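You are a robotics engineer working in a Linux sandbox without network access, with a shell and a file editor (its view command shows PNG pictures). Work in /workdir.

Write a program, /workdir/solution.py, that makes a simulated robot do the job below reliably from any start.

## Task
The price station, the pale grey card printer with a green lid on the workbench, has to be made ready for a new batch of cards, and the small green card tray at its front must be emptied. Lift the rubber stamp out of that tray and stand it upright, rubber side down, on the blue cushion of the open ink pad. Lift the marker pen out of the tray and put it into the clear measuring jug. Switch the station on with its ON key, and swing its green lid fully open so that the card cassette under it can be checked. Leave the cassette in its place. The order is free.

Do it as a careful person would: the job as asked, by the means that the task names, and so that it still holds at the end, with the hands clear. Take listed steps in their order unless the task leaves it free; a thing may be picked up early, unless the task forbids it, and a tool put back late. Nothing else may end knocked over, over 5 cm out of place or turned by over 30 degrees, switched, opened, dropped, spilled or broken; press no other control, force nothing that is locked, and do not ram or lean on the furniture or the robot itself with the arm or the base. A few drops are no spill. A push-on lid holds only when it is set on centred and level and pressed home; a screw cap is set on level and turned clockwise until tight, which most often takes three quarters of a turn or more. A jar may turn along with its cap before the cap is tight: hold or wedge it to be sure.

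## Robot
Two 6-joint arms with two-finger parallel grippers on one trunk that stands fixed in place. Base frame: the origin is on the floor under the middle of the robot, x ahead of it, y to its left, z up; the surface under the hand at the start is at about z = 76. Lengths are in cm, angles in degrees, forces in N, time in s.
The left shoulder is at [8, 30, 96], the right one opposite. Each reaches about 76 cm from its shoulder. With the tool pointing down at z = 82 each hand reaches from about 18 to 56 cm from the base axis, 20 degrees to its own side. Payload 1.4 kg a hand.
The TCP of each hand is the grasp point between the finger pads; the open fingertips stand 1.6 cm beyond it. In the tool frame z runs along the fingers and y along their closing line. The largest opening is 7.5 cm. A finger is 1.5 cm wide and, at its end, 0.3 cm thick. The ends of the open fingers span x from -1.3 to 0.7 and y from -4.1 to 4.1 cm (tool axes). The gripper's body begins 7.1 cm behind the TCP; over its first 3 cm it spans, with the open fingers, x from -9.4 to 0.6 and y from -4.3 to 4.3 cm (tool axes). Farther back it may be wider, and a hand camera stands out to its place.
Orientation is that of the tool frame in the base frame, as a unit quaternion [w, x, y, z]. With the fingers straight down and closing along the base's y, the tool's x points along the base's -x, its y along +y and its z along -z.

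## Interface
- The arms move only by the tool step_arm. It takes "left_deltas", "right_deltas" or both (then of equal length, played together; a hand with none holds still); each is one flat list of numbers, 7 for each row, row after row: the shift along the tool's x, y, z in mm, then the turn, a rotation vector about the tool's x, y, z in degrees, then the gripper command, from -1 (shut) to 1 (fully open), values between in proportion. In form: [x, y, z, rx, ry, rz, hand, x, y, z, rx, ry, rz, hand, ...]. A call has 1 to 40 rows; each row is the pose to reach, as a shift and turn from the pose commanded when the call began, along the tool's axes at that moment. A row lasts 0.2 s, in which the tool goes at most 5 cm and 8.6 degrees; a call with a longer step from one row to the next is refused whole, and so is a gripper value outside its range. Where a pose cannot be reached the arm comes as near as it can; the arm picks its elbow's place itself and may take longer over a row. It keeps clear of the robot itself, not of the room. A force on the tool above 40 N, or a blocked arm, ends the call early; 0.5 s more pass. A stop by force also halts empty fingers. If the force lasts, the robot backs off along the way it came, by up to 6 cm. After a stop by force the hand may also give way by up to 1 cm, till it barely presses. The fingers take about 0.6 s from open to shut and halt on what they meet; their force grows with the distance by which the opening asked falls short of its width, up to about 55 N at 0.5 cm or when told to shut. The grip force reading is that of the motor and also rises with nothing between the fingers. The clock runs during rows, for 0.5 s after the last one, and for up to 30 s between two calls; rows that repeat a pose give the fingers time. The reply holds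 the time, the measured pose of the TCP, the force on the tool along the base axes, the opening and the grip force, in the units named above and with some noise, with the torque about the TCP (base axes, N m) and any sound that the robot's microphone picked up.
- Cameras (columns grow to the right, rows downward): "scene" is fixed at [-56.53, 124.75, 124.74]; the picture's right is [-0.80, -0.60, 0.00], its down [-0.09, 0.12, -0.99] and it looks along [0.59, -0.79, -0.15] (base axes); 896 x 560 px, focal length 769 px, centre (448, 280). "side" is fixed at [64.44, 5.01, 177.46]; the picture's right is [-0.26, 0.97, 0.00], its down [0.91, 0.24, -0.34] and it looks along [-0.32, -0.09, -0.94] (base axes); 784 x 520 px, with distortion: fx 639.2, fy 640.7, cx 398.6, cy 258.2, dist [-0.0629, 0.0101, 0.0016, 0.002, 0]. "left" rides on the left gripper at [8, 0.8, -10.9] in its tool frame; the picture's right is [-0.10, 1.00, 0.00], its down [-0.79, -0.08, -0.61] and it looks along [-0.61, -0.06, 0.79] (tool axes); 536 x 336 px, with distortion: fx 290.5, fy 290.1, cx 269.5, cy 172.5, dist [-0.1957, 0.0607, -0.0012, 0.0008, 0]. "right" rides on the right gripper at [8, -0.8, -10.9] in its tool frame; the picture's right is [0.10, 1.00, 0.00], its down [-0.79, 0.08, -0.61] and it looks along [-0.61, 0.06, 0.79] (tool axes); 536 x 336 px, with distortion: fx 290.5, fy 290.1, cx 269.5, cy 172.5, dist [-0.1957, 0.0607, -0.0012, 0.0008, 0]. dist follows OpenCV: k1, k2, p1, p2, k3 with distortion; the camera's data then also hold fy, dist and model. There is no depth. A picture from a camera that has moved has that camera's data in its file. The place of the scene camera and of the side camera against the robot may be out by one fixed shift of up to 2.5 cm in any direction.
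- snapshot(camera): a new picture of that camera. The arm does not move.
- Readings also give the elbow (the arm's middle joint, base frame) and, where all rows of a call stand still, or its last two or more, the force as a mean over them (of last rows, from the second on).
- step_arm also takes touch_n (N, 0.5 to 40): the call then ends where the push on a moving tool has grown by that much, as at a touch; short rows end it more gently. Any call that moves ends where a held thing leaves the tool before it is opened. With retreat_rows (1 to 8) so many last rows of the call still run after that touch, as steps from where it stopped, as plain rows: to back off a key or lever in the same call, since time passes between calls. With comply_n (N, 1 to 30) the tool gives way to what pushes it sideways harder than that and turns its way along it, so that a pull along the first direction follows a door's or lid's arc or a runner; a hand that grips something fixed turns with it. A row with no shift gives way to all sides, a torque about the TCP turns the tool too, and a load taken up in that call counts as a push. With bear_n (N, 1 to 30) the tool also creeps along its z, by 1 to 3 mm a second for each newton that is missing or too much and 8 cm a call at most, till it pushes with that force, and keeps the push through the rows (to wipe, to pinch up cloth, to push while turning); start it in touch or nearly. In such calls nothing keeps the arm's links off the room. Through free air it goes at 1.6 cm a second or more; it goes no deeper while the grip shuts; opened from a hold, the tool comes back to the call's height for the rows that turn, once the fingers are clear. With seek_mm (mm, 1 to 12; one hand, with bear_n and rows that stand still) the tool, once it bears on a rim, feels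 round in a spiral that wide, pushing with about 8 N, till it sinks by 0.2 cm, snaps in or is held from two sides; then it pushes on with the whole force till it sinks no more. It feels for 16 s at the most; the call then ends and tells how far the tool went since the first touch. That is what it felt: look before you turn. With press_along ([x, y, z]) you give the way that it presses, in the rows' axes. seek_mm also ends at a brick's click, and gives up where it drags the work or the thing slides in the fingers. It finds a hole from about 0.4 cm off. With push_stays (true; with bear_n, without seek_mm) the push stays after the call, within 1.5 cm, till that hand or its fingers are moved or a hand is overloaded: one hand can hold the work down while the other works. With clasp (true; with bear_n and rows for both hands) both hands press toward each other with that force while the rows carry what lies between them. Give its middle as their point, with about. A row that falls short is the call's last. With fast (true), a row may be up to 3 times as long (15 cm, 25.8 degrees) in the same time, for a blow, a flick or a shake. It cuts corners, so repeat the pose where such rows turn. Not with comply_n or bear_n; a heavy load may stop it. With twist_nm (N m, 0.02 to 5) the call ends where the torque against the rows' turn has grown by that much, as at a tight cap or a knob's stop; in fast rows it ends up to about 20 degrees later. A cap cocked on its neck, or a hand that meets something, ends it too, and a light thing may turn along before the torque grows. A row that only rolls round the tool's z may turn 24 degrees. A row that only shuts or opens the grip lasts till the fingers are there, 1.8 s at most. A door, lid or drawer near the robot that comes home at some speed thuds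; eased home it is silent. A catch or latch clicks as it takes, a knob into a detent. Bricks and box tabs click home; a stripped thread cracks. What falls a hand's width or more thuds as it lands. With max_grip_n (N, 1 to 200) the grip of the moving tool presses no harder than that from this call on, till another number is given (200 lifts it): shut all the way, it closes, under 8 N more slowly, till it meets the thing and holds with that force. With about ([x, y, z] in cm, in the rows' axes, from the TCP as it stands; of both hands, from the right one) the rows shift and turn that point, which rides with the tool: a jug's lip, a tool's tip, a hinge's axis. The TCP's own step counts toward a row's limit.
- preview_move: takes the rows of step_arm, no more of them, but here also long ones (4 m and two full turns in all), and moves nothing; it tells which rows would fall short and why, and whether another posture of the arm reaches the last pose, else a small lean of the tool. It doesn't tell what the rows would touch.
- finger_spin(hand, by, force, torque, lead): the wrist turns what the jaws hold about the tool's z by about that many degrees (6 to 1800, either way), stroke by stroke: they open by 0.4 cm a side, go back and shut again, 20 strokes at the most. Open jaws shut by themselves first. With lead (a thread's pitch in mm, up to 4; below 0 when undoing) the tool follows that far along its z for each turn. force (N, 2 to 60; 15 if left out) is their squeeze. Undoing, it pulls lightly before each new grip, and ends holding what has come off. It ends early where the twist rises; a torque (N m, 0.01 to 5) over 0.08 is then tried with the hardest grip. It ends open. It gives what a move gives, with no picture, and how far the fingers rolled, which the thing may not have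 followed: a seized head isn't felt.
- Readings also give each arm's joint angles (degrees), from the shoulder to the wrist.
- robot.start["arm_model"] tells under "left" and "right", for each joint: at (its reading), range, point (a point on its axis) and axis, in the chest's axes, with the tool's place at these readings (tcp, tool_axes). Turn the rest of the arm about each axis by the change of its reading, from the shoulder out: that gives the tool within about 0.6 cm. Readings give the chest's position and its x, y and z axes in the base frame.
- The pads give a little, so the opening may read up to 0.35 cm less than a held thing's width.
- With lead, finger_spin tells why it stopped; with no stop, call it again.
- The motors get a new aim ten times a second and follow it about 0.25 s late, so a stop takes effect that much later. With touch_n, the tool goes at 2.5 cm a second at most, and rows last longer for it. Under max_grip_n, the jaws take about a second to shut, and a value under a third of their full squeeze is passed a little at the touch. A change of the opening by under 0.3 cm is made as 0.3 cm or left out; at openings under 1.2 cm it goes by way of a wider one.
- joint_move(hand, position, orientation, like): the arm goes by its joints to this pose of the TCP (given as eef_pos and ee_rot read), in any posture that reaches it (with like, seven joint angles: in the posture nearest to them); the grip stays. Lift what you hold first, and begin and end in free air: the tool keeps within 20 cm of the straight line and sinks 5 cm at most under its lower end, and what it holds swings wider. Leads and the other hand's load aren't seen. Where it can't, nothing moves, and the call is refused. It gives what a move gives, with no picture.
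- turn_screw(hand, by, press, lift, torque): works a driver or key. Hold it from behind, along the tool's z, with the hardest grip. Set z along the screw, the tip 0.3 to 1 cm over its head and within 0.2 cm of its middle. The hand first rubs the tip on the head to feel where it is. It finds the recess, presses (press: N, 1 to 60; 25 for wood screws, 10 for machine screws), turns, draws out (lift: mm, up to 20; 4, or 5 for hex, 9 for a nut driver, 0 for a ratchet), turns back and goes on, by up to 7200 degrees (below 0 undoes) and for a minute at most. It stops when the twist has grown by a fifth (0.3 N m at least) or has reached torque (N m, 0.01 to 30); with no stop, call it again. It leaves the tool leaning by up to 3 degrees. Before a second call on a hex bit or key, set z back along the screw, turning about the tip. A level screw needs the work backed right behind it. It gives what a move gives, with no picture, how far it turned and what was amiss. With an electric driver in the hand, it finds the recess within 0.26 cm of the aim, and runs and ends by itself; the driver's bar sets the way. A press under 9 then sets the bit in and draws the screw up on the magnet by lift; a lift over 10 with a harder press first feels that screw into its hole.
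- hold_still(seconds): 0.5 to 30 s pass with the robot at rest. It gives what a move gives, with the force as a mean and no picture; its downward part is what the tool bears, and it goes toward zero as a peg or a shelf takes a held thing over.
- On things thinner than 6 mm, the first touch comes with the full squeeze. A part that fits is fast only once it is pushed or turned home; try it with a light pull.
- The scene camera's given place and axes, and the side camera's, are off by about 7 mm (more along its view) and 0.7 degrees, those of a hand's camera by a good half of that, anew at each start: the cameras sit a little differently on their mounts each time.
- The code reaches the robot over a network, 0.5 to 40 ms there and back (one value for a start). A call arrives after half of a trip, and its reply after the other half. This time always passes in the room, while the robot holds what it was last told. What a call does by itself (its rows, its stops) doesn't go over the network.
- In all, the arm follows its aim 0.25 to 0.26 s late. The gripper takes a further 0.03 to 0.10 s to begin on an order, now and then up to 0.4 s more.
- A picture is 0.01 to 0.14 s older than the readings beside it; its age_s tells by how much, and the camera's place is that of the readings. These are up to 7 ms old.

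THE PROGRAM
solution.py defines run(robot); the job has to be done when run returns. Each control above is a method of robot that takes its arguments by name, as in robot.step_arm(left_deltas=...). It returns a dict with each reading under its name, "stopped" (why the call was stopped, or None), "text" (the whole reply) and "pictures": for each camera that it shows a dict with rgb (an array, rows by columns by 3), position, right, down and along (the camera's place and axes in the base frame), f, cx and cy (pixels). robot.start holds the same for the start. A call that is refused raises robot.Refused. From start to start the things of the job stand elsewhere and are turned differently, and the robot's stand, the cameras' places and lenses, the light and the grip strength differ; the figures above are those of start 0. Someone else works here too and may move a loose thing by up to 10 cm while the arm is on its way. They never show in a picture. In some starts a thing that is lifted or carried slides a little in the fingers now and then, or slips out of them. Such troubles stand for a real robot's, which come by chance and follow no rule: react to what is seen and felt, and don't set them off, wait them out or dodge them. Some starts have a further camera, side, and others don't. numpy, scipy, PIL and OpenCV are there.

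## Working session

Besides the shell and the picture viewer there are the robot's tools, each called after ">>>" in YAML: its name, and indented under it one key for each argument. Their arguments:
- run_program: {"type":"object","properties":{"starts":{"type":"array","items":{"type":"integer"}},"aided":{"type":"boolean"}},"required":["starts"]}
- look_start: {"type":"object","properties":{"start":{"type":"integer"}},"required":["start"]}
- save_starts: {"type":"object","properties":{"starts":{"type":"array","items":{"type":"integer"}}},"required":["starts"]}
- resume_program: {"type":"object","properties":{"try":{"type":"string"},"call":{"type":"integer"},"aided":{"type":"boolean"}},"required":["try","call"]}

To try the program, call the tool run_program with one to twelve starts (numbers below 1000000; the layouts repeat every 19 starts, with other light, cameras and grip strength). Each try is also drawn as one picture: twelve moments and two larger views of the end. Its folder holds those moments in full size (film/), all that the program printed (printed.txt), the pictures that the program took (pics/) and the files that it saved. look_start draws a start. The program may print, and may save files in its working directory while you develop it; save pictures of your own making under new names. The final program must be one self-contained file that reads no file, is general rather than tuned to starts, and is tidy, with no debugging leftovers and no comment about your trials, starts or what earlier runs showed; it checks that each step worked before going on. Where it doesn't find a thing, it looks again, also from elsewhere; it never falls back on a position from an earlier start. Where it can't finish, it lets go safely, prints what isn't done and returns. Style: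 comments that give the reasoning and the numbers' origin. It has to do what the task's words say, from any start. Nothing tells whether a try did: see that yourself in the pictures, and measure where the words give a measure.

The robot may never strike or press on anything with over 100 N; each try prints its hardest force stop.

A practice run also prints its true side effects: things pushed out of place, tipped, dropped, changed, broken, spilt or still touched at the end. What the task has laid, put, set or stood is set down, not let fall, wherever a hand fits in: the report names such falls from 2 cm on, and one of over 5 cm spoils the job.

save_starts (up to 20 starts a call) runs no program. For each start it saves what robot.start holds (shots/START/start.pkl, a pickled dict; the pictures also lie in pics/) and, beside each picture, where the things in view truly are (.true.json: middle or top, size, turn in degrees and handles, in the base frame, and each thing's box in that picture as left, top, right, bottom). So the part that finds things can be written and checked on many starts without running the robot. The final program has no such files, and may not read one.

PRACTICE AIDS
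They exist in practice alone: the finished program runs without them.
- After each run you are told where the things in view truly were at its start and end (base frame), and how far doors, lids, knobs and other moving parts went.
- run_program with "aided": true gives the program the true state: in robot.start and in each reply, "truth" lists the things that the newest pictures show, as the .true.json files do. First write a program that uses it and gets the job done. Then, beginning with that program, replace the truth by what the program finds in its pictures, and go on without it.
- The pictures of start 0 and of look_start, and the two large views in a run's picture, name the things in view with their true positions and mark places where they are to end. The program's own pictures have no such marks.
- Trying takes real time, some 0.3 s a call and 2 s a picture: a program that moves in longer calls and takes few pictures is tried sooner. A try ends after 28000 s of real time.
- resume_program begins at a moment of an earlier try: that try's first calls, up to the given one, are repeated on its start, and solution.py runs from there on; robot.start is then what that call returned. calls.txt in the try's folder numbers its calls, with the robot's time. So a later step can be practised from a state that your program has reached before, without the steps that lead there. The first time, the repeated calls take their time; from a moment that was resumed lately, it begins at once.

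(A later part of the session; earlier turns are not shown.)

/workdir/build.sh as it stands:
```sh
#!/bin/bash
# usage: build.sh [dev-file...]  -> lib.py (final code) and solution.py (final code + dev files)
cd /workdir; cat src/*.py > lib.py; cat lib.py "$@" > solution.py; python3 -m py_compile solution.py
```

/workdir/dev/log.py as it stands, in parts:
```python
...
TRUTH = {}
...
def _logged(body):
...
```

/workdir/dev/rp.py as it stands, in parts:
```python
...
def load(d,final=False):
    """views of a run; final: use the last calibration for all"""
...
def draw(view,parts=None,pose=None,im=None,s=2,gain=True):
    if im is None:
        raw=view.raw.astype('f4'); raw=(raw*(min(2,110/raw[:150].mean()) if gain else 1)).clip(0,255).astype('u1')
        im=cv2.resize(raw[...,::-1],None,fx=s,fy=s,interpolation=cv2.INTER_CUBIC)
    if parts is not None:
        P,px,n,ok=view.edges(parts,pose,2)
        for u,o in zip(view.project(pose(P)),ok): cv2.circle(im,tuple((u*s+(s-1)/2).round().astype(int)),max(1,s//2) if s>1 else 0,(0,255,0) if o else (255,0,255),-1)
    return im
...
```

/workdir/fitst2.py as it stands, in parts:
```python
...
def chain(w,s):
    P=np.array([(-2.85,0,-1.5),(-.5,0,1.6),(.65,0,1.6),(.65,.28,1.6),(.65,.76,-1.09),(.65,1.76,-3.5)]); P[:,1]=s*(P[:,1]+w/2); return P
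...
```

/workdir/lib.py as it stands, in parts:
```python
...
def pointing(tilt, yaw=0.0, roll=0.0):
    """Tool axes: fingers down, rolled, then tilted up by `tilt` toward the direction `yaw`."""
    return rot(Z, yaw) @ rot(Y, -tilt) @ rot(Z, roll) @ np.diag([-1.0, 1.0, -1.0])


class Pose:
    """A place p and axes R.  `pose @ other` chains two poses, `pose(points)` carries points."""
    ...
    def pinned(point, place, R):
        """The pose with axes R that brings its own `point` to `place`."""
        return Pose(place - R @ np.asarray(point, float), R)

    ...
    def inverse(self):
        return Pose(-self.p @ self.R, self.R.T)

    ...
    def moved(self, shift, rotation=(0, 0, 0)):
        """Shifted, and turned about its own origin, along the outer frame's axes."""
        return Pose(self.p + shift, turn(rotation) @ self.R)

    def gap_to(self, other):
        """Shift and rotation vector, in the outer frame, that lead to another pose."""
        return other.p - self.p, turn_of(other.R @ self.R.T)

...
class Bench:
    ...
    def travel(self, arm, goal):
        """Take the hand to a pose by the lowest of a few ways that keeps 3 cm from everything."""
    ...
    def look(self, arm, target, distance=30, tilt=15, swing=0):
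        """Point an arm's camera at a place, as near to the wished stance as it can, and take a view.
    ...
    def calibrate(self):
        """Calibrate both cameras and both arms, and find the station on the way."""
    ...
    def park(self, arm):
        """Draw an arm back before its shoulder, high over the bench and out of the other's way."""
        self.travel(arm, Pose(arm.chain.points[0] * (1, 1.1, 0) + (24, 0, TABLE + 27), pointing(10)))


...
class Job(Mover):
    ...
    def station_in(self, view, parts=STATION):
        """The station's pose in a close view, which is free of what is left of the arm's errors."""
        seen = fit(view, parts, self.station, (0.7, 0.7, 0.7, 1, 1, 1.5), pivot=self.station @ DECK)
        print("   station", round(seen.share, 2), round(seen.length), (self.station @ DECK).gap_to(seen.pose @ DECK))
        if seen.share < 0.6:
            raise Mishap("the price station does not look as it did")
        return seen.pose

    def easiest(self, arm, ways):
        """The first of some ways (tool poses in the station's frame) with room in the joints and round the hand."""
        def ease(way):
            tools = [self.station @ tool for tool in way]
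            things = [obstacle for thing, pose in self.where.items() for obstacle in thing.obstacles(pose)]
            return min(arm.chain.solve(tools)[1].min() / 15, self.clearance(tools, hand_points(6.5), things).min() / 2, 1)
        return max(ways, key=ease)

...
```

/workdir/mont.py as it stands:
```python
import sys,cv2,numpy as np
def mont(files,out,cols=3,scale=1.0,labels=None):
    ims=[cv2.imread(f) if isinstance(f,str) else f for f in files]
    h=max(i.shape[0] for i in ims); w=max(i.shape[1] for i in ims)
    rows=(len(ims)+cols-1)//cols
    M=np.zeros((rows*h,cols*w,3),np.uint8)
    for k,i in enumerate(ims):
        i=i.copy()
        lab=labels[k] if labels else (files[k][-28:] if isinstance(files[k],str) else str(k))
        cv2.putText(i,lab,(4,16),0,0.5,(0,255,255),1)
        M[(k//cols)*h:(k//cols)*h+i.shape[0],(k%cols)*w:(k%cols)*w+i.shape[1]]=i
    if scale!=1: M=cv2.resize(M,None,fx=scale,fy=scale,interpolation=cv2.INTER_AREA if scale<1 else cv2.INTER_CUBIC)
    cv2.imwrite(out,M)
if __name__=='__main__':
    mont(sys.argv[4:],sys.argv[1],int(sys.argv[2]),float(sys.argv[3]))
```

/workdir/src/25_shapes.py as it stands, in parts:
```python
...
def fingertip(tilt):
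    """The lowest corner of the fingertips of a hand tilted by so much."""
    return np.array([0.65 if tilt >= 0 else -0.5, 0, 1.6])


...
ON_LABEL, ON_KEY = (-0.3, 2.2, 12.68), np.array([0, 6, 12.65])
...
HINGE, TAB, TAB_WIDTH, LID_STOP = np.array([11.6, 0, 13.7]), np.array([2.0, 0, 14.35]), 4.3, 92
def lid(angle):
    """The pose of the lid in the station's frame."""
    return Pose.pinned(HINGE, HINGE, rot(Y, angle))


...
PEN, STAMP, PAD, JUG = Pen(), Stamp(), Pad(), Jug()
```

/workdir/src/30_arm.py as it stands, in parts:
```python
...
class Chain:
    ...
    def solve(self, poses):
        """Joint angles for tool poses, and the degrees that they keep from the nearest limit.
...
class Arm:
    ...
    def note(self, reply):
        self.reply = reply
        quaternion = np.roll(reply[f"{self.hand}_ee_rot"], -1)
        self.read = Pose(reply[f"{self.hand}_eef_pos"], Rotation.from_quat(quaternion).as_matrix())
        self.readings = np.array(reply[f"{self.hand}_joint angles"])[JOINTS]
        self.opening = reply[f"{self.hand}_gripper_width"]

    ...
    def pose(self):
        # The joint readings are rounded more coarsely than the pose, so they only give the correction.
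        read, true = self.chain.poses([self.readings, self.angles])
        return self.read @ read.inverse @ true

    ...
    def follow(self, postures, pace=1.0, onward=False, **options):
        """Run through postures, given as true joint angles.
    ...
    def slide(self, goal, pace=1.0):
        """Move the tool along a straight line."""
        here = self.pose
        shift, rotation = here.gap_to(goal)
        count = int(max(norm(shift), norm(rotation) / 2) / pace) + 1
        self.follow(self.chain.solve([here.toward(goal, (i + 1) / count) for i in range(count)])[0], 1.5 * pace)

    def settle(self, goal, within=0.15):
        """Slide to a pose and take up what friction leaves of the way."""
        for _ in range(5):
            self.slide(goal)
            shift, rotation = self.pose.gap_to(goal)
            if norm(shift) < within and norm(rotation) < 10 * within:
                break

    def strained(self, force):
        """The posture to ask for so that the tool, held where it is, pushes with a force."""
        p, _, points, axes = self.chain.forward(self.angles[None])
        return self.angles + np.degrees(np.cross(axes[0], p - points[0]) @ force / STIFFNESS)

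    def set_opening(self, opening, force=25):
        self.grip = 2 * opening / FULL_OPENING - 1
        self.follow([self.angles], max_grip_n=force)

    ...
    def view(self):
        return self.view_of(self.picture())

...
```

View /workdir/v/a.png

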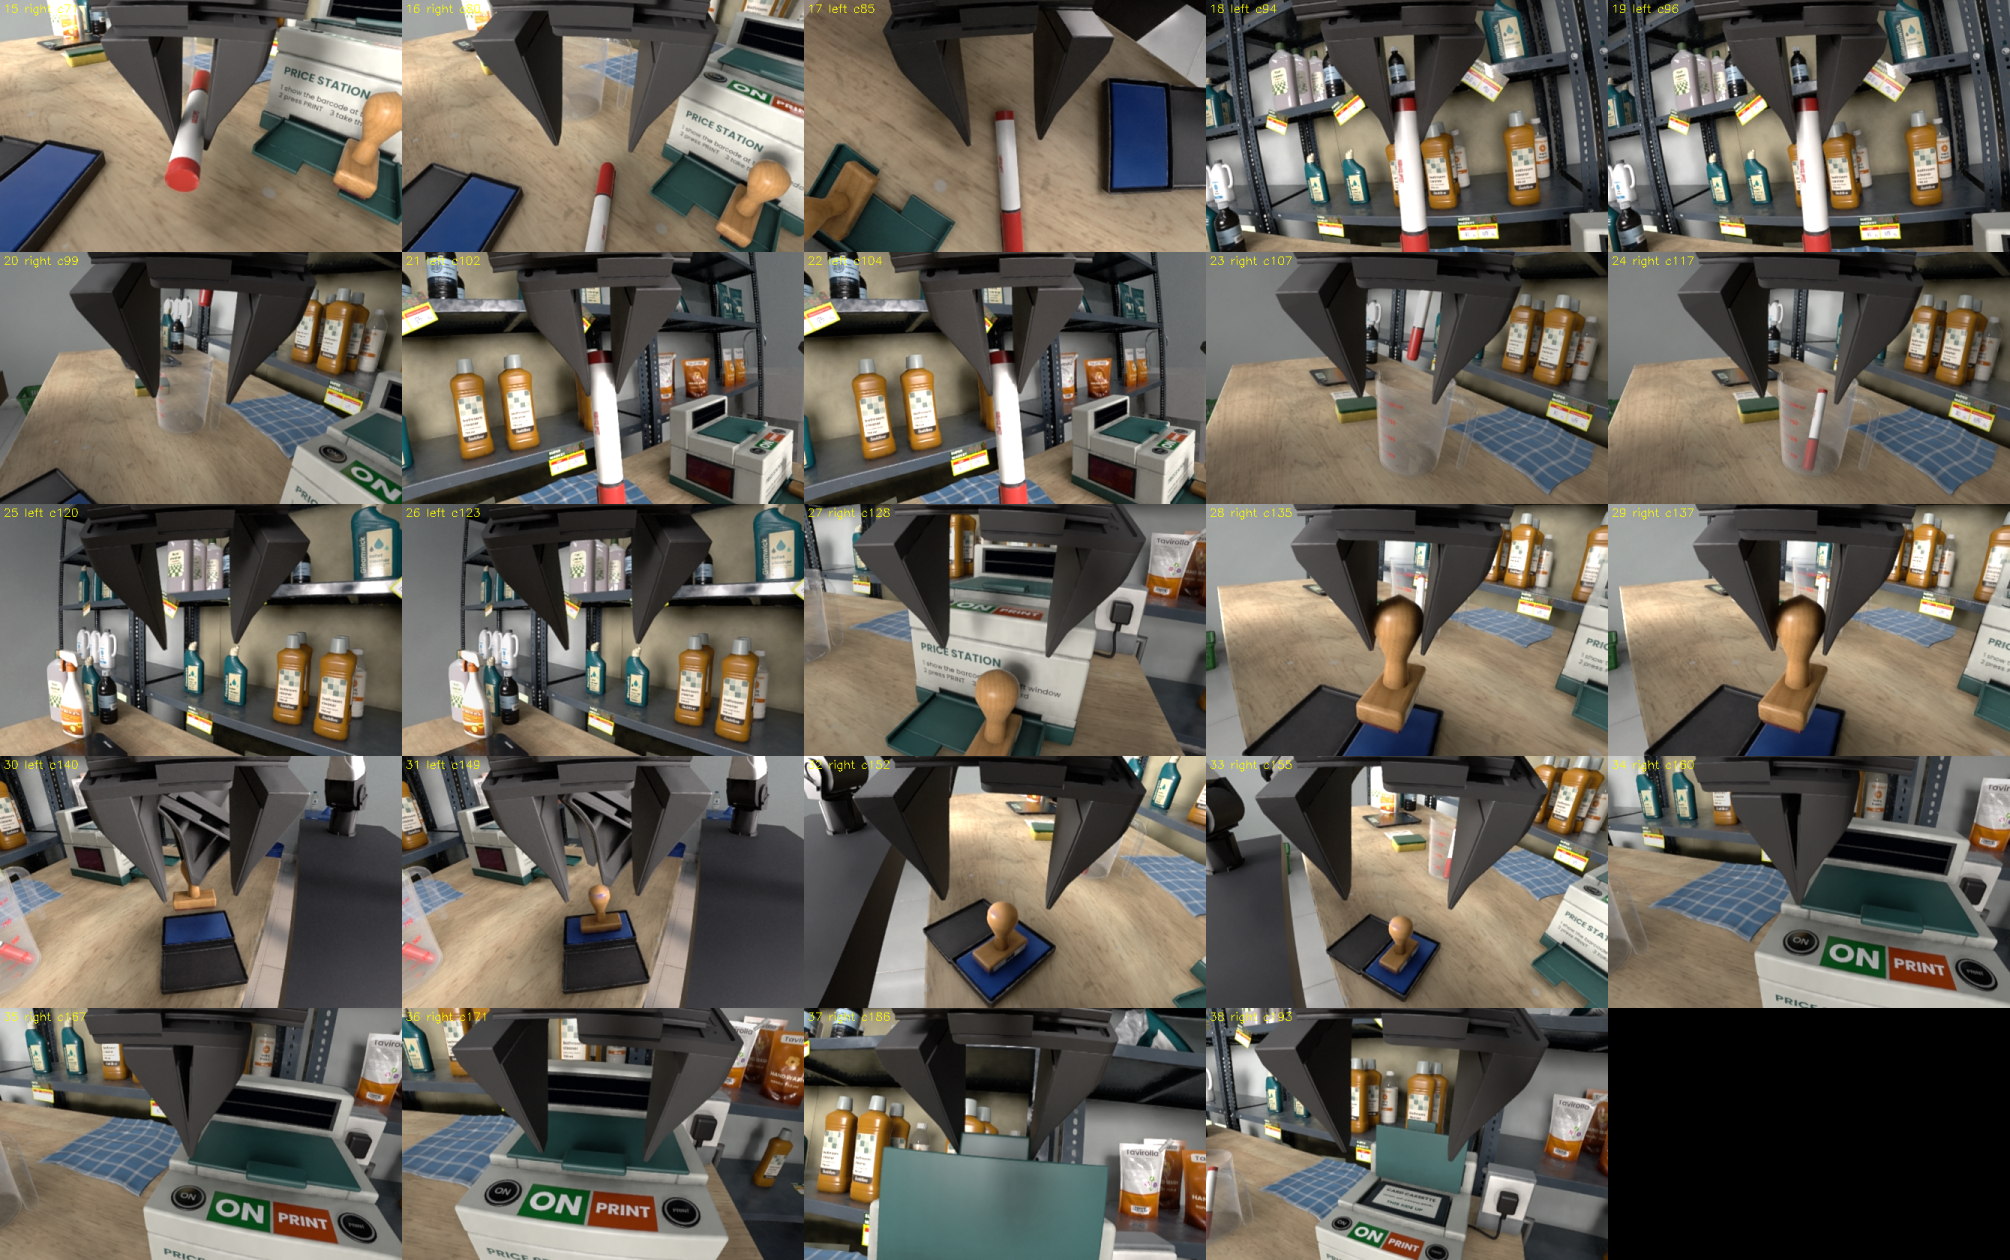

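```bash
cd /workdir/dev; cat > calls.py <<'E'
from rp import *
d=sys.argv[1]; a,z=int(sys.argv[2]),int(sys.argv[3])
L=pickle.load(open(f'/workdir/runs/{d}/log.pkl','rb')); b,V=load(d)
for n,k,kw,r in L['calls']:
    if a<=n<=z:
        hs=[h for h in('left','right') if h+'_deltas' in kw] or sys.argv[4:5] or ['right']; h=hs[0]
        arm=getattr(b,h); arm.note(r); arm.errors=L['errors'][h]; P=b.station.inverse@arm.pose
        rows=np.array(kw.get(h+'_deltas',[0]*7)).reshape(-1,7)
        print(n,k[:4],h[0],len(rows),'t%.1f'%r['clock'],'tcp',P.p,'tip',P((0.65,0,1.6)),'tilt%.0f'%np.degrees(np.arcsin(-P.R[2,0])),'F',r[h+'_ft_force'],'w',arm.opening,'q',arm.readings.round(0),r['stopped'] or '',' '.join(l for l in r['text'].split('\n') if 'heard' in l or 'reach' in l)[:90])
E
python3 calls.py 009_start0 156 192
```

```text
156 step l 12 t232.8 tcp [-25.33  44.65  27.02] tip [-25.67  44.65  25.33] tilt11 F [-3.0, -1.7, -0.6] w 4.51 q [-6. -7. 99. 76. 88. -5.]  
157 step r 2 t236.7 tcp [-30.6    8.77  20.42] tip [-30.62   8.72  18.69] tilt20 F [1.6, 0.8, 0.1] w 0.0 q [ 57.   2. 106.  50.  91.  -4.]  
158 step r 13 t239.9 tcp [ 0.04  6.15 17.69] tip [ 0.14  6.19 15.97] tilt25 F [1.8, 2.2, 1.5] w 0.0 q [28. 56. 34. 64. 98. 12.]  
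159 hold r 1 t240.9 tcp [ 0.04  6.15 17.68] tip [ 0.14  6.19 15.96] tilt25 F [0.7, 1.2, 0.5] w 0.0 q [28. 56. 34. 65. 98. 12.]  
161 step r 4 t242.3 tcp [-0.17  6.03 14.78] tip [-0.1   6.04 13.05] tilt24 F [8.7, 4.2, 2.6] w 0.0 q [28. 54. 42. 58. 98. 13.]  heard: click
162 step r 2 t243.2 tcp [-0.14  5.94 15.01] tip [-0.06  5.96 13.28] tilt25 F [1.6, 1.7, -0.6] w 0.0 q [28. 54. 43. 58. 98. 13.]  
163 step r 2 t244.1 tcp [-0.03  5.98 15.46] tip [ 0.06  6.   13.73] tilt25 F [-7.2, -2.3, -2.9] w 0.0 q [28. 54. 43. 58. 98. 13.]  
164 step r 4 t245.4 tcp [ 0.05  5.93 14.9 ] tip [ 0.15  5.96 13.18] tilt25 F [6.4, 3.9, 2.4] w 0.0 q [28. 54. 44. 56. 98. 13.]  heard: click
165 step r 19 t249.8 tcp [-0.16  5.83 18.2 ] tip [-0.05  5.86 16.47] tilt26 F [-7.2, -4.5, -2.1] w 0.0 q [28. 54. 36. 64. 98. 13.]  heard: click
166 hold r 1 t250.8 tcp [-0.15  5.83 18.21] tip [-0.04  5.86 16.48] tilt26 F [-6.1, -3.6, -2.1] w 0.0 q [28. 54. 36. 64. 98. 13.]  
168 step r 2 t252.1 tcp [-0.06  5.8  18.26] tip [ 0.05  5.84 16.54] tilt26 F [-2.2, -1.3, -0.9] w 6.47 q [28. 54. 36. 64. 98. 13.]  
169 step r 6 t253.9 tcp [ 1.52  0.01 17.32] tip [ 1.59 -0.   15.59] tilt24 F [2.9, 2.4, 0.6] w 6.47 q [ 22.  54.  38.  64. 100.  16.]  
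170 hold r 1 t254.9 tcp [ 1.52  0.01 17.32] tip [ 1.59 -0.   15.59] tilt24 F [3.9, 2.8, 1.5] w 6.47 q [ 22.  54.  38.  64. 100.  16.]  
172 step r 3 t256.1 tcp [ 1.4  -0.13 14.84] tip [ 1.46 -0.15 13.12] tilt24 F [7.2, 2.3, 0.7] w 6.47 q [ 21.  52.  48.  57. 100.  16.]  
173 step r 2 t257.0 tcp [ 1.62 -0.15 15.53] tip [ 1.72 -0.15 13.81] tilt25 F [2.8, 1.7, -1.1] w 6.47 q [ 21.  50.  49.  56. 100.  16.]  
174 step r 2 t258.6 tcp [ 1.67 -0.07 15.6 ] tip [ 1.78 -0.06 13.88] tilt26 F [-1.3, 0.5, -0.2] w 4.37 q [ 21.  50.  49.  55. 100.  16.]  
175 step r 5 t260.1 tcp [ 1.71 -0.08 15.75] tip [ 1.83 -0.07 14.02] tilt26 F [8.3, 4.6, -2.2] w 4.37 q [ 21.  50.  49.  55. 100.  16.]  
176 step r 3 t261.2 tcp [ 1.74 -0.11 15.85] tip [ 1.86 -0.1  14.12] tilt26 F [2.3, 2.6, -7.3] w 4.37 q [ 21.  50.  49.  55. 100.  16.]  
177 step r 3 t262.4 tcp [ 1.78 -0.12 15.91] tip [ 1.91 -0.11 14.19] tilt26 F [8.4, 4.4, -6.6] w 4.37 q [ 21.  50.  49.  55. 100.  16.]  
178 step r 3 t263.5 tcp [ 1.8  -0.11 15.99] tip [ 1.93 -0.1  14.27] tilt26 F [-3.8, -0.6, -13.2] w 4.37 q [ 21.  50.  49.  55. 100.  16.]  
179 step r 3 t264.6 tcp [ 3.94 -0.02 21.44] tip [ 4.35  0.05 19.77] tilt36 F [-4.5, -1.2, -10.7] w 4.33 q [ 21.  45.  47.  52. 102.  16.]  
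180 step r 20 t269.1 tcp [ 8.17 -0.21 23.01] tip [ 9.01 -0.2  21.5 ] tilt51 F [-9.4, -0.8, 3.1] w 4.33 q [ 21.  40.  61.  28. 107.  10.]  
181 step r 2 t270.0 tcp [ 9.71 -0.12 23.66] tip [10.62 -0.11 22.19] tilt54 F [-11.1, -2.3, 1.1] w 4.37 q [ 21.  42.  57.  27. 107.   8.]  
182 step r 2 t270.9 tcp [11.17 -0.07 24.01] tip [12.13 -0.06 22.57] tilt56 F [-11.6, -2.5, 0.5] w 4.33 q [ 21.  45.  53.  26. 107.   8.]  
183 step r 2 t271.9 tcp [12.3  -0.01 24.13] tip [13.28  0.01 22.7 ] tilt57 F [-12.4, -2.8, -0.2] w 4.33 q [ 20.  48.  48.  27. 107.   7.]  
184 step r 2 t272.8 tcp [13.43  0.03 24.1 ] tip [14.43  0.05 22.7 ] tilt58 F [-12.4, -2.4, 0.1] w 4.37 q [ 20.  51.  44.  27. 107.   7.]  
185 hold r 1 t273.8 tcp [13.43  0.03 24.1 ] tip [14.43  0.05 22.7 ] tilt58 F [-11.4, -2.9, -0.8] w 4.37 q [ 20.  51.  44.  27. 107.   7.]  
187 step r 3 t274.9 tcp [13.37  0.09 24.22] tip [14.37  0.11 22.82] tilt58 F [-0.4, 1.0, -3.0] w 4.37 q [ 20.  51.  44.  28. 107.   7.]  
188 step r 2 t276.0 tcp [13.43  0.05 24.25] tip [14.43  0.08 22.85] tilt58 F [4.6, 2.5, 0.5] w 6.55 q [ 20.  51.  44.  28. 107.   7.]  
189 step r 5 t277.6 tcp [10.75 -0.52 26.28] tip [11.75 -0.5  24.87] tilt58 F [6.0, 1.6, 2.1] w 6.55 q [ 20.  42.  55.  26. 107.   8.]  
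190 step r 6 t279.3 tcp [ 6.7  -0.45 26.42] tip [ 7.7  -0.42 25.02] tilt58 F [7.9, 3.7, 2.2] w 6.55 q [ 22.  31.  72.  20. 109.   8.]  
191 step r 6 t281.1 tcp [-4.41 -3.7  27.79] tip [-4.04 -3.58 26.1 ] tilt35 F [-0.1, 0.4, -2.3] w 6.55 q [19. 22. 70. 52. 92. -2.]  
192 hold r 1 t282.1 tcp [-4.4 -3.7 27.8] tip [-4.03 -3.58 26.11] tilt35 F [-1.0, -0.2, -1.6] w 6.55 q [19. 22. 70. 52. 92. -2.]  
```

```bash
cd /workdir; cat > dev/exp8.py <<'E'
def body(robot):
    b=Job(robot); b.calibrate()
    b.where[STAMP]=b.station@Pose((-6.2,-2.5,2.4))
    arm=b.right
    keys = [Pose.pinned(fingertip(tilt), ON_KEY, pointing(tilt, yaw)) for tilt in (25, 35, 45) for yaw in (10, 25, -10)]
    key, over = b.easiest(arm, [(key, key.moved(3 * Z)) for key in keys])
    arm.set_opening(0); b.travel(arm, b.station @ over.moved(Z))
    station = b.station_in(b.view(arm))
    for force in (3,6,12,12,20):
        arm.settle(station @ key.moved(2 * Z))
        touch=arm.chain.solve([station@key])[0][0]; pressing=touch+arm.strained(-force*Z)-arm.angles
        print('press',force)
        arm.follow([touch,pressing],pace=0.5); print('   F',arm.reply['right_ft_force'],station.inverse(arm.pose(fingertip(1))),TRUTH['price station power key']['now'])
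        arm.follow([touch,*arm.chain.solve([station @ over])[0]],onward=True); v=b.view(arm)
    def pinch(angle, tilts=(25,65)):
        return Pose.pinned((-0.1, 0, 1.0), lid(angle)(TAB), pointing(np.interp(angle, (0, 60), tilts)))
    def reached():
        tab = station.inverse(arm.pose((-0.1, 0, 1.0))) - HINGE
        return np.degrees(np.arctan2(tab[2], -tab[0]) - np.arctan2((TAB - HINGE)[2], (HINGE - TAB)[0]))
    def rep(t): print('  ',t,'F',arm.reply['right_ft_force'],'lid',TRUTH['price station lid']['now'],TRUTH['price station']['centre'],TRUTH['price station']['yaw'])
    arm.set_opening(6.5); b.travel(arm, b.station @ pinch(0).moved(2.5 * Z)); station=b.station_in(b.view(arm))
    arm.settle(station @ pinch(0)); arm.set_opening(0, force=200)
    for f,pull in [(f,arm.strained(f*Z)) for f in range(6,38,3)]:
        arm.follow([pull], onward=True); rep(f'pull {f} {reached():.1f}')
        if reached()>8: break
    arm.follow(arm.chain.solve([station@pinch(a) for a in np.linspace(min(reached(),60),62,8)])[0],onward=True); rep(f'{reached():.1f}')
    arm.settle(station@pinch(62),within=0.6); rep(f'{reached():.1f}')
    arm.follow([arm.angles],onward=True); arm.set_opening(6.5); rep('open')
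    def push(a): return station@Pose.pinned((-0.5,0,1.6),lid(a)((4.0,0,13.45)),pointing(65))
    arm.slide(arm.pose.moved(np.array([-2.5,0,0.5]))); arm.slide(push(42)); rep('behind')
    for a in (60,70,80,86,90,92,92,92,95,95):
        arm.slide(push(a)); rep(f'push {a} {arm.pose.gap_to(push(a))[0]}')
    arm.slide(arm.pose.moved(-6*X)); arm.slide(arm.pose.moved(-3*X)); rep('end')
    for a in [(30,25,0),(28,20,-30),(28,10,25),(30,0,0)]:
        v=b.look(b.right,b.station((5,0,15)),*a)
    b.park(b.right)
run=_logged(body)
E
./build.sh dev/log.py dev/exp8.py
```

```text
(no output)
```

>>> run_program:
  starts: [0,1,2]
  aided: true

```text
start 0: the program ran to its end; ended at 136 s after 91 calls; force stops 0; side effects: pricer lid is still touched; picture: runs/010_start0/film.png
truly, at the start (base frame, cm): rubber stamp middle [49.0, -14.5, 82.3], turned 0.0 degrees; pad top [30.2, 5.0, 77.4], turned 30.0 degrees; marker pen middle [46.0, -8.8, 79.3], turned 0.0 degrees; measuring jug middle [53.5, 13.9, 83.2], turned -77.0 degrees; price station power key middle [55.2, -6.0, 88.6], slid to -0.0 (shut 0.0, open 0.2); price station lid middle [62.0, -12.0, 89.7], turned to -0.0 degrees (shut 0.0, open 92.0); price station print key middle [55.2, -18.0, 88.6], slid to -0.0 (shut 0.0, open 0.2); sponge middle [52.0, 43.0, 77.6]; middle workbench drawer middle [43.2, 37.0, 63.8], slid to 0.0 (shut 0.0, open 47.5); ink pad middle [28.4, 8.1, 76.8], turned 30.0 degrees; price station middle [59.3, -11.9, 85.2], turned -90.0 degrees; returns card middle [55.0, 55.0, 76.0], turned -5.0 degrees; right workbench drawer middle [43.2, -3.5, 63.8], slid to 0.0 (shut 0.0, open 47.5); price station plug middle [77.8, -27.5, 84.8], turned -90.0 degrees;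 price station cord middle [75.7, -23.1, 77.5]; kitchen scale tare button middle [50.4, 65.5, 77.9], slid to -0.0 (shut 0.0, open 0.2)
truly, at the end (base frame, cm): rubber stamp middle [50.0, -14.6, 82.3], turned 1.0 degrees; pad top [30.2, 5.0, 77.4], turned 30.0 degrees; marker pen middle [46.9, -8.9, 79.3], turned 1.0 degrees; measuring jug middle [53.5, 13.9, 83.2], turned -77.0 degrees; price station power key middle [56.1, -6.0, 88.6], slid to -0.0 (shut 0.0, open 0.2); price station lid middle [64.4, -11.9, 93.1], turned to 45.6 degrees (shut 0.0, open 92.0); card cassette middle [64.0, -11.9, 87.5], turned -89.0 degrees; price station print key middle [56.3, -18.0, 88.6], slid to -0.0 (shut 0.0, open 0.2); price station middle [60.3, -11.8, 85.2], turned -89.0 degrees; price station plug middle [77.8, -27.5, 84.8], turned -90.0 degrees; price station cord middle [76.2, -23.0, 77.5]; sponge middle [52.0, 43.0, 77.6]; ink pad middle [28.4, 8.1, 76.8], turned 30.0 degrees; right workbench drawer middle [43.2, -3.5, 63.8], slid to 0.0 (shut 0.0, open 47.5); cleaning cloth middle [78.9, 15.6, 76.1], its own corners [[66.4, 28.7, 76.1], [65.5, 5.0, 76.3], [89.8, 3.6, 76.1], [90.7, 27.3, 76.2]], 100% lying open; middle workbench drawer middle [43.2, 37.0, 63.8], slid to 0.0 (shut 0.0, open 47.5)
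truly, parts that move: price station power key slides from 0 (shut) to 2 (open) mm: -0 at the start, -0 to 1.1 on the way, -0 at the end; price station lid turns from 0 (shut) to 92 (open) degrees: -0 at the start, -0 to 45.6 on the way, 45.6 at the end; price station print key slides from 0 (shut) to 2 (open) mm: -0 at the start, -0 to -0 on the way, -0 at the end; middle workbench drawer slides from 0 (shut) to 475 (open) mm: 0 at the start, 0 to 0 on the way, 0 at the end; right workbench drawer slides from 0 (shut) to 475 (open) mm: 0 at the start, 0 to 0 on the way, 0 at the end; kitchen scale tare button slides from 0 (shut) to 2 (open) mm: -0 at the start, -0 to -0 on the way, -0 at the end
   station 0.99 110 (array([-0.09,  0.12,  0.07]), array([ 0.23, -0.16,  0.38]))
press 3
   F [-3.1, -2.2, -1.0] [-0.05  6.03 12.8 ] -0.0
press 6
   [call 48 heard: click, click]
   F [-7.6, -4.4, 1.6] [-0.36  5.84 12.56] 0.11
press 12
   [call 54 heard: click]
   F [0.3, 1.2, 10.4] [-0.04  5.98 12.42] 0.11
press 12
   [call 63 heard: click]
   F [1.8, 2.0, 11.6] [-0.11  5.92 12.42] 0.11
press 20
   [call 72 heard: click, click]
   F [0.9, 1.6, 18.1] [-0.26  5.85 12.23] 0.11
   station 1.0 100 (array([ 0.  , -0.13,  0.07]), array([ 0.04, -0.19, -0.03]))
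   pull 6 1.9 F [-7.5, -2.9, -7.7] lid 0.0 [59.3, -11.9, 85.2] -90.0
   pull 9 2.5 F [-1.7, -1.1, -10.4] lid 0.1 [59.3, -11.9, 85.2] -90.0
   pull 12 2.9 F [-0.6, -0.7, -12.8] lid 0.1 [59.3, -11.9, 85.2] -90.0
   pull 15 8.5 F [3.3, 2.6, -10.7] lid 5.5 [59.3, -11.9, 85.2] -90.0
   24.9 F [-2.5, 1.6, 0.6] lid 19.3 [60.2, -11.9, 85.2] -89.0
   [call 91 step_arm stopped: stopped in row 7 (right hand): the arm was blocked; the commanded pose is now the measured one]
Traceback (most recent call last):
  File "solution.py", line 1223, in run
    try: body(p)
         ~~~~^^^
  File "solution.py", line 1256, in body
    arm.settle(station@pinch(62),within=0.6); rep(f'{reached():.1f}')
    ~~~~~~~~~~^^^^^^^^^^^^^^^^^^^^^^^^^^^^^^
  File "solution.py", line 626, in settle
    self.slide(goal)
    ~~~~~~~~~~^^^^^^
  File "solution.py", line 621, in slide
    self.follow(self.chain.solve([here.toward(goal, (i + 1) / count) for i in range(count)])[0], 1.5 * pace)
    ~~~~~~~~~~~^^^^^^^^^^^^^^^^^^^^^^^^^^^^^^^^^^^^^^^^^^^^^^^^^^^^^^^^^^^^^^^^^^^^^^^^^^^^^^^^^^^^^^^^^^^^^
  File "solution.py", line 614, in follow
    raise Mishap(f"the {self.hand} arm was stopped: {self.reply['stopped']}")
<run_path>.Mishap: the right arm was stopped: stopped in row 7 (right hand): the arm was blocked; the commanded pose is now the measured one
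calls 91 views 13 real s 172 cpu 8

start 1: the program ran to its end; ended at 106 s after 67 calls; force stops 0; side effects: pricer power is still touched; picture: runs/010_start1/film.png
truly, at the start (base frame, cm): rubber stamp middle [49.0, -9.5, 82.3], turned 0.0 degrees; pad top [32.1, 13.0, 77.4], turned 72.0 degrees; marker pen middle [46.0, -3.8, 79.3], turned 0.0 degrees; measuring jug middle [52.0, 33.0, 83.2], turned 150.0 degrees; price station power key middle [55.2, -1.0, 88.6], slid to -0.0 (shut 0.0, open 0.2); price station lid middle [62.0, -7.0, 89.7], turned to -0.0 degrees (shut 0.0, open 92.0); ink pad middle [28.6, 14.1, 76.8], turned 72.0 degrees; price station print key middle [55.2, -13.0, 88.6], slid to -0.0 (shut 0.0, open 0.2); sponge middle [52.0, 48.0, 77.6]; price station middle [59.3, -6.9, 85.2], turned -90.0 degrees; returns card middle [55.0, 60.0, 76.0], turned -5.0 degrees; price station plug middle [77.8, -22.5, 84.8], turned -90.0 degrees; price station cord middle [75.7, -18.1, 77.5]; cleaning cloth middle [78.9, 20.6, 76.1], its own corners [[66.4, 33.7, 76.1], [65.5, 10.0, 76.3], [89.8, 8.6, 76.1], [90.7, 32.3, 76.2]], 100% lying open
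truly, at the end (base frame, cm): rubber stamp middle [49.0, -9.5, 82.3], turned 0.0 degrees; pad top [32.1, 13.0, 77.4], turned 72.0 degrees; marker pen middle [46.0, -3.8, 79.3], turned 0.0 degrees; measuring jug middle [52.0, 33.0, 83.2], turned 150.0 degrees; price station power key middle [55.2, -1.0, 88.6], slid to 0.01 (shut 0.0, open 0.2); price station lid middle [62.0, -7.0, 89.7], turned to -0.0 degrees (shut 0.0, open 92.0); price station print key middle [55.2, -13.0, 88.6], slid to -0.0 (shut 0.0, open 0.2); price station middle [59.3, -6.9, 85.2], turned -90.0 degrees; price station plug middle [77.8, -22.5, 84.8], turned -90.0 degrees; ink pad middle [28.6, 14.1, 76.8], turned 72.0 degrees; cleaning cloth middle [78.9, 20.6, 76.1], its own corners [[66.4, 33.7, 76.1], [65.5, 10.0, 76.3], [89.8, 8.6, 76.1], [90.7, 32.3, 76.2]], 100% lying open; sponge middle [52.0, 48.0, 77.6]; bathroom cleaner price card middle [94.7, 17.0, 80.1], turned -90.0 degrees
truly, parts that move: price station power key slides from 0 (shut) to 2 (open) mm: -0 at the start, -0 to 1.1 on the way, 0.1 at the end; price station lid turns from 0 (shut) to 92 (open) degrees: -0 at the start, -0 to -0 on the way, -0 at the end; price station print key slides from 0 (shut) to 2 (open) mm: -0 at the start, -0 to -0 on the way, -0 at the end
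   station 0.95 105 (array([0.38, 0.57, 0.6 ]), array([0.46, 0.02, 0.52]))
press 3
   [call 38 heard: click]
   F [-4.0, -2.8, 2.3] [ 0.15  6.04 12.66] 0.11
press 6
   [call 47 heard: click]
   F [-1.5, -0.4, 3.8] [-0.27  5.89 12.62] 0.11
press 12
   [call 52 heard: click]
   F [1.5, 0.7, 11.1] [-0.33  5.68 12.48] 0.11
press 12
   [call 58 heard: click]
   F [-0.4, 0.6, 11.4] [-0.21  5.78 12.46] 0.11
press 20
   [call 67 step_arm stopped: stopped in row 35 (right hand): the arm was blocked (hand on something outside); the commanded pose is now the measured one]
   [call 67 heard: click]
Traceback (most recent call last):
  File "solution.py", line 1223, in run
    try: body(p)
         ~~~~^^^
  File "solution.py", line 1242, in body
    arm.follow([touch,pressing],pace=0.5); print('   F',arm.reply['right_ft_force'],station.inverse(arm.pose(fingertip(1))),TRUTH['price station power key']['now'])
    ~~~~~~~~~~^^^^^^^^^^^^^^^^^^^^^^^^^^^
  File "solution.py", line 614, in follow
    raise Mishap(f"the {self.hand} arm was stopped: {self.reply['stopped']}")
<run_path>.Mishap: the right arm was stopped: stopped in row 35 (right hand): the arm was blocked (hand on something outside); the commanded pose is now the measured one
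calls 67 views 11 real s 124 cpu 7

start 2: the program ran to its end; ended at 136 s after 93 calls; force stops 0; side effects: pricer lid is still touched; picture: runs/010_start2/film.png
truly, at the start (base frame, cm): rubber stamp middle [49.0, -14.5, 82.3], turned 0.0 degrees; pad top [29.5, 22.4, 77.4], turned 139.0 degrees; marker pen middle [46.0, -8.8, 79.3], turned 0.0 degrees; measuring jug middle [49.8, 27.3, 83.2], turned 46.0 degrees; price station power key middle [55.2, -6.0, 88.6], slid to -0.0 (shut 0.0, open 0.2); price station lid middle [62.0, -12.0, 89.7], turned to -0.0 degrees (shut 0.0, open 92.0); ink pad middle [27.1, 19.7, 76.8], turned 139.0 degrees; price station print key middle [55.2, -18.0, 88.6], slid to -0.0 (shut 0.0, open 0.2); sponge middle [52.0, 43.0, 77.6]; price station middle [59.3, -11.9, 85.2], turned -90.0 degrees; returns card middle [55.0, 55.0, 76.0], turned -5.0 degrees; price station plug middle [77.8, -27.5, 84.8], turned -90.0 degrees; price station cord middle [75.7, -23.1, 77.5]; kitchen scale tare button middle [50.4, 65.5, 77.9], slid to -0.0 (shut 0.0, open 0.2)
truly, at the end (base frame, cm): rubber stamp middle [51.2, -14.3, 82.3], turned 1.0 degrees; pad top [29.5, 22.4, 77.4], turned 139.0 degrees; marker pen middle [48.0, -8.6, 79.3], turned 1.0 degrees; measuring jug middle [49.8, 27.3, 83.2], turned 46.0 degrees; price station power key middle [57.2, -5.7, 88.6], slid to -0.0 (shut 0.0, open 0.2); price station lid middle [65.2, -11.5, 92.8], turned to 39.3 degrees (shut 0.0, open 92.0); card cassette middle [65.1, -11.5, 87.5], turned -89.0 degrees; price station print key middle [57.5, -17.7, 88.6], slid to -0.0 (shut 0.0, open 0.2); price station middle [61.4, -11.5, 85.2], turned -89.0 degrees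; price station plug middle [77.8, -27.5, 84.8], turned -90.0 degrees; price station cord middle [76.8, -22.7, 77.5]; ink pad middle [27.1, 19.7, 76.8], turned 139.0 degrees; sponge middle [52.0, 43.0, 77.6]; cleaning cloth middle [78.9, 15.6, 76.1], its own corners [[66.4, 28.7, 76.1], [65.5, 5.0, 76.3], [89.8, 3.6, 76.1], [90.7, 27.3, 76.2]], 100% lying open; bathroom cleaner bottle middle [100.6, -1.6, 95.2], turned -86.0 degrees; bottle cap middle [100.6, -1.6, 107.3], turned -86.0 degrees
truly, parts that move: price station power key slides from 0 (shut) to 2 (open) mm: -0 at the start, -0 to 1.1 on the way, -0 at the end; price station lid turns from 0 (shut) to 92 (open) degrees: -0 at the start, -0 to 42.6 on the way, 39.3 at the end; price station print key slides from 0 (shut) to 2 (open) mm: -0 at the start, -0 to -0 on the way, -0 at the end; kitchen scale tare button slides from 0 (shut) to 2 (open) mm: -0 at the start, -0 to -0 on the way, -0 at the end
   station 1.0 107 (array([0.21, 0.24, 0.26]), array([ 0.24, -0.12,  0.37]))
press 3
   [call 42 heard: click]
   F [5.3, 3.1, 5.5] [ 0.09  6.1  12.58] 0.11
press 6
   [call 51 heard: click]
   F [4.1, 1.8, 6.6] [ 0.04  6.04 12.55] 0.11
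press 12
   [call 58 heard: click]
   F [-5.0, -3.8, 7.7] [-0.35  5.92 12.39] 0.11
press 12
   [call 63 heard: click]
   F [0.3, -0.3, 13.5] [ 0.06  6.07 12.32] 0.11
press 20
   [call 72 heard: click, click]
   F [-0.3, -0.8, 18.2] [-0.3   5.98 12.09] 0.11
   station 0.96 94 (array([ 0.24, -0.04,  0.24]), array([ 0.1 , -0.23, -0.04]))
   pull 6 0.7 F [-4.1, -1.6, -8.3] lid 0.1 [59.3, -11.9, 85.2] -90.0
   pull 9 1.1 F [-11.3, -4.1, -12.4] lid 0.1 [59.3, -11.9, 85.2] -90.0
   pull 12 1.6 F [-13.6, -4.6, -17.1] lid 0.1 [59.3, -11.9, 85.2] -90.0
   pull 15 2.4 F [0.3, 0.7, -14.8] lid 0.1 [59.3, -11.9, 85.2] -90.0
   pull 18 2.9 F [-3.8, -1.8, -18.2] lid 0.2 [59.3, -11.9, 85.2] -90.0
   pull 21 42.8 F [11.7, 3.7, -2.5] lid 42.6 [59.3, -11.9, 85.2] -90.0
   40.1 F [-7.2, 0.0, 2.5] lid 39.3 [59.5, -11.9, 85.2] -90.0
   [call 93 step_arm stopped: stopped in row 4 (right hand): the arm was blocked; the commanded pose is now the measured one]
Traceback (most recent call last):
  File "solution.py", line 1223, in run
    try: body(p)
         ~~~~^^^
  File "solution.py", line 1256, in body
    arm.settle(station@pinch(62),within=0.6); rep(f'{reached():.1f}')
    ~~~~~~~~~~^^^^^^^^^^^^^^^^^^^^^^^^^^^^^^
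  File "solution.py", line 626, in settle
    self.slide(goal)
    ~~~~~~~~~~^^^^^^
  File "solution.py", line 621, in slide
    self.follow(self.chain.solve([here.toward(goal, (i + 1) / count) for i in range(count)])[0], 1.5 * pace)
    ~~~~~~~~~~~^^^^^^^^^^^^^^^^^^^^^^^^^^^^^^^^^^^^^^^^^^^^^^^^^^^^^^^^^^^^^^^^^^^^^^^^^^^^^^^^^^^^^^^^^^^^^
  File "solution.py", line 614, in follow
    raise Mishap(f"the {self.hand} arm was stopped: {self.reply['stopped']}")
<run_path>.Mishap: the right arm was stopped: stopped in row 4 (right hand): the arm was blocked; the commanded pose is now the measured one
calls 93 views 13 real s 175 cpu 7
```

```bash
cd /workdir/dev; python3 - <<'E'
from rp import *
ims=[]
for s in (0,1,2):
    b,V=load(f'010_start{s}')
    for i in range(6,12): ims.append(draw(V[min(i,len(V)-1)],s=1)[::-1,::-1][40:250,200:536].copy())
mont(ims,'/workdir/v/a.png',6,1)
E
python3 calls.py 010_start0 78 91; python3 calls.py 010_start2 82 93
```

```text
78 hold r 1 t116.7 tcp [ 1.33  0.09 18.05] tip [ 1.42  0.08 16.33] tilt25 F [-3.3, -1.4, -1.5] w 6.51 q [ 22.  53.  37.  65. 100.  16.]  
80 step r 4 t118.1 tcp [ 1.45 -0.07 14.55] tip [ 1.51 -0.08 12.82] tilt24 F [9.0, 4.5, 3.4] w 6.47 q [ 22.  52.  47.  57. 100.  16.]  
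81 step r 2 t119.0 tcp [ 1.41 -0.21 14.75] tip [ 1.49 -0.22 13.02] tilt25 F [3.9, 2.2, -0.4] w 6.51 q [ 21.  51.  49.  56. 100.  16.]  
82 step r 2 t120.0 tcp [ 1.43 -0.23 15.  ] tip [ 1.52 -0.23 13.27] tilt25 F [-1.0, -0.4, -2.1] w 6.51 q [ 21.  51.  49.  56. 100.  16.]  
83 step r 2 t120.9 tcp [ 1.55 -0.19 15.45] tip [ 1.65 -0.19 13.73] tilt25 F [-0.5, 0.5, -1.7] w 6.51 q [ 21.  50.  48.  56. 100.  16.]  
84 step r 2 t121.8 tcp [ 1.55 -0.15 15.44] tip [ 1.65 -0.15 13.72] tilt25 F [3.2, 1.6, -0.1] w 6.51 q [ 21.  50.  48.  56. 100.  16.]  
85 step r 2 t122.9 tcp [ 1.56 -0.12 15.44] tip [ 1.67 -0.11 13.72] tilt26 F [1.5, 2.0, -0.5] w 4.37 q [ 21.  50.  48.  56. 100.  16.]  
86 step r 5 t124.4 tcp [ 1.57 -0.   15.59] tip [ 1.68  0.01 13.87] tilt26 F [-7.5, -2.9, -7.7] w 4.37 q [ 21.  50.  48.  56. 100.  16.]  
87 step r 3 t125.5 tcp [ 1.6  -0.04 15.7 ] tip [ 1.71 -0.03 13.98] tilt26 F [-1.7, -1.1, -10.4] w 4.37 q [ 21.  50.  48.  56. 100.  16.]  
88 step r 3 t126.7 tcp [ 1.65 -0.13 15.75] tip [ 1.77 -0.12 14.03] tilt26 F [-0.6, -0.7, -12.8] w 4.37 q [ 21.  50.  48.  56. 100.  16.]  
89 step r 3 t127.8 tcp [ 1.78 -0.15 16.66] tip [ 1.92 -0.14 14.94] tilt27 F [3.3, 2.6, -10.7] w 4.4 q [ 21.  49.  48.  56. 100.  16.]  
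90 step r 29 t134.1 tcp [ 3.29 -0.24 18.38] tip [ 4.19 -0.27 16.91] tilt54 F [-2.5, 1.6, 0.6] w 4.37 q [ 24.  29.  90.   8. 110.   9.]  
91 step r 7 t136.5 tcp [ 5.72 -0.02 21.58] tip [ 6.84 -0.03 20.26] tilt62 F [-0.4, -0.2, 1.0] w 4.33 q [ 24.  29.  90.  -1. 111.   4.] stopped in row 7 (right hand): the arm was blocked; the commanded pose is now the measured one 
82 step r 2 t119.3 tcp [ 1.8  -0.08 15.42] tip [ 1.91 -0.08 13.7 ] tilt26 F [7.6, 3.0, 2.3] w 6.47 q [21. 49. 51. 54. 99. 21.]  
83 step r 2 t120.4 tcp [ 1.67 -0.08 15.41] tip [ 1.77 -0.08 13.69] tilt25 F [2.5, 1.0, -0.6] w 4.35 q [21. 49. 51. 54. 99. 21.]  
84 step r 5 t121.9 tcp [ 1.68 -0.11 15.58] tip [ 1.78 -0.1  13.85] tilt25 F [-4.1, -1.6, -8.3] w 4.35 q [21. 49. 51. 54. 99. 21.]  
85 step r 3 t123.0 tcp [ 1.73 -0.12 15.64] tip [ 1.83 -0.11 13.91] tilt25 F [-11.3, -4.1, -12.4] w 4.35 q [21. 49. 51. 54. 99. 21.]  
86 step r 3 t124.1 tcp [ 1.71 -0.11 15.73] tip [ 1.82 -0.1  14.  ] tilt26 F [-13.6, -4.6, -17.1] w 4.35 q [21. 49. 50. 54. 99. 21.]  
87 step r 3 t125.2 tcp [ 1.75 -0.11 15.85] tip [ 1.86 -0.1  14.13] tilt26 F [0.3, 0.7, -14.8] w 4.35 q [21. 49. 50. 54. 99. 21.]  
88 step r 3 t126.3 tcp [ 1.72 -0.08 15.94] tip [ 1.83 -0.07 14.22] tilt26 F [-3.8, -1.8, -18.2] w 4.35 q [21. 49. 50. 55. 99. 21.]  
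89 step r 3 t127.5 tcp [ 4.35  0.13 21.88] tip [ 4.78  0.19 20.21] tilt36 F [11.7, 3.7, -2.5] w 4.35 q [ 21.  45.  47.  51. 101.  21.]  
90 step r 15 t131.0 tcp [ 4.23 -0.21 20.86] tip [ 5.22 -0.21 19.44] tilt57 F [-7.2, 0.0, 2.5] w 4.35 q [ 23.  27.  90.   6. 109.  15.]  
91 step r 6 t132.7 tcp [ 5.88  0.1  20.66] tip [ 6.95  0.12 19.31] tilt61 F [-10.1, -2.4, -0.7] w 4.35 q [ 23.  29.  90.   0. 109.  13.]  
92 step r 4 t134.0 tcp [ 5.99  0.08 20.88] tip [ 7.09  0.1  19.55] tilt61 F [-9.3, -2.5, -2.4] w 4.35 q [ 23.  29.  90.  -0. 109.  12.]  
93 step r 4 t135.8 tcp [ 5.91  0.22 20.84] tip [ 7.    0.23 19.5 ] tilt61 F [-0.4, 0.3, 1.0] w 4.37 q [ 23.  29.  90.  -0. 109.  11.] stopped in row 4 (right hand): the arm was blocked; the commanded pose is now the measured one 
```

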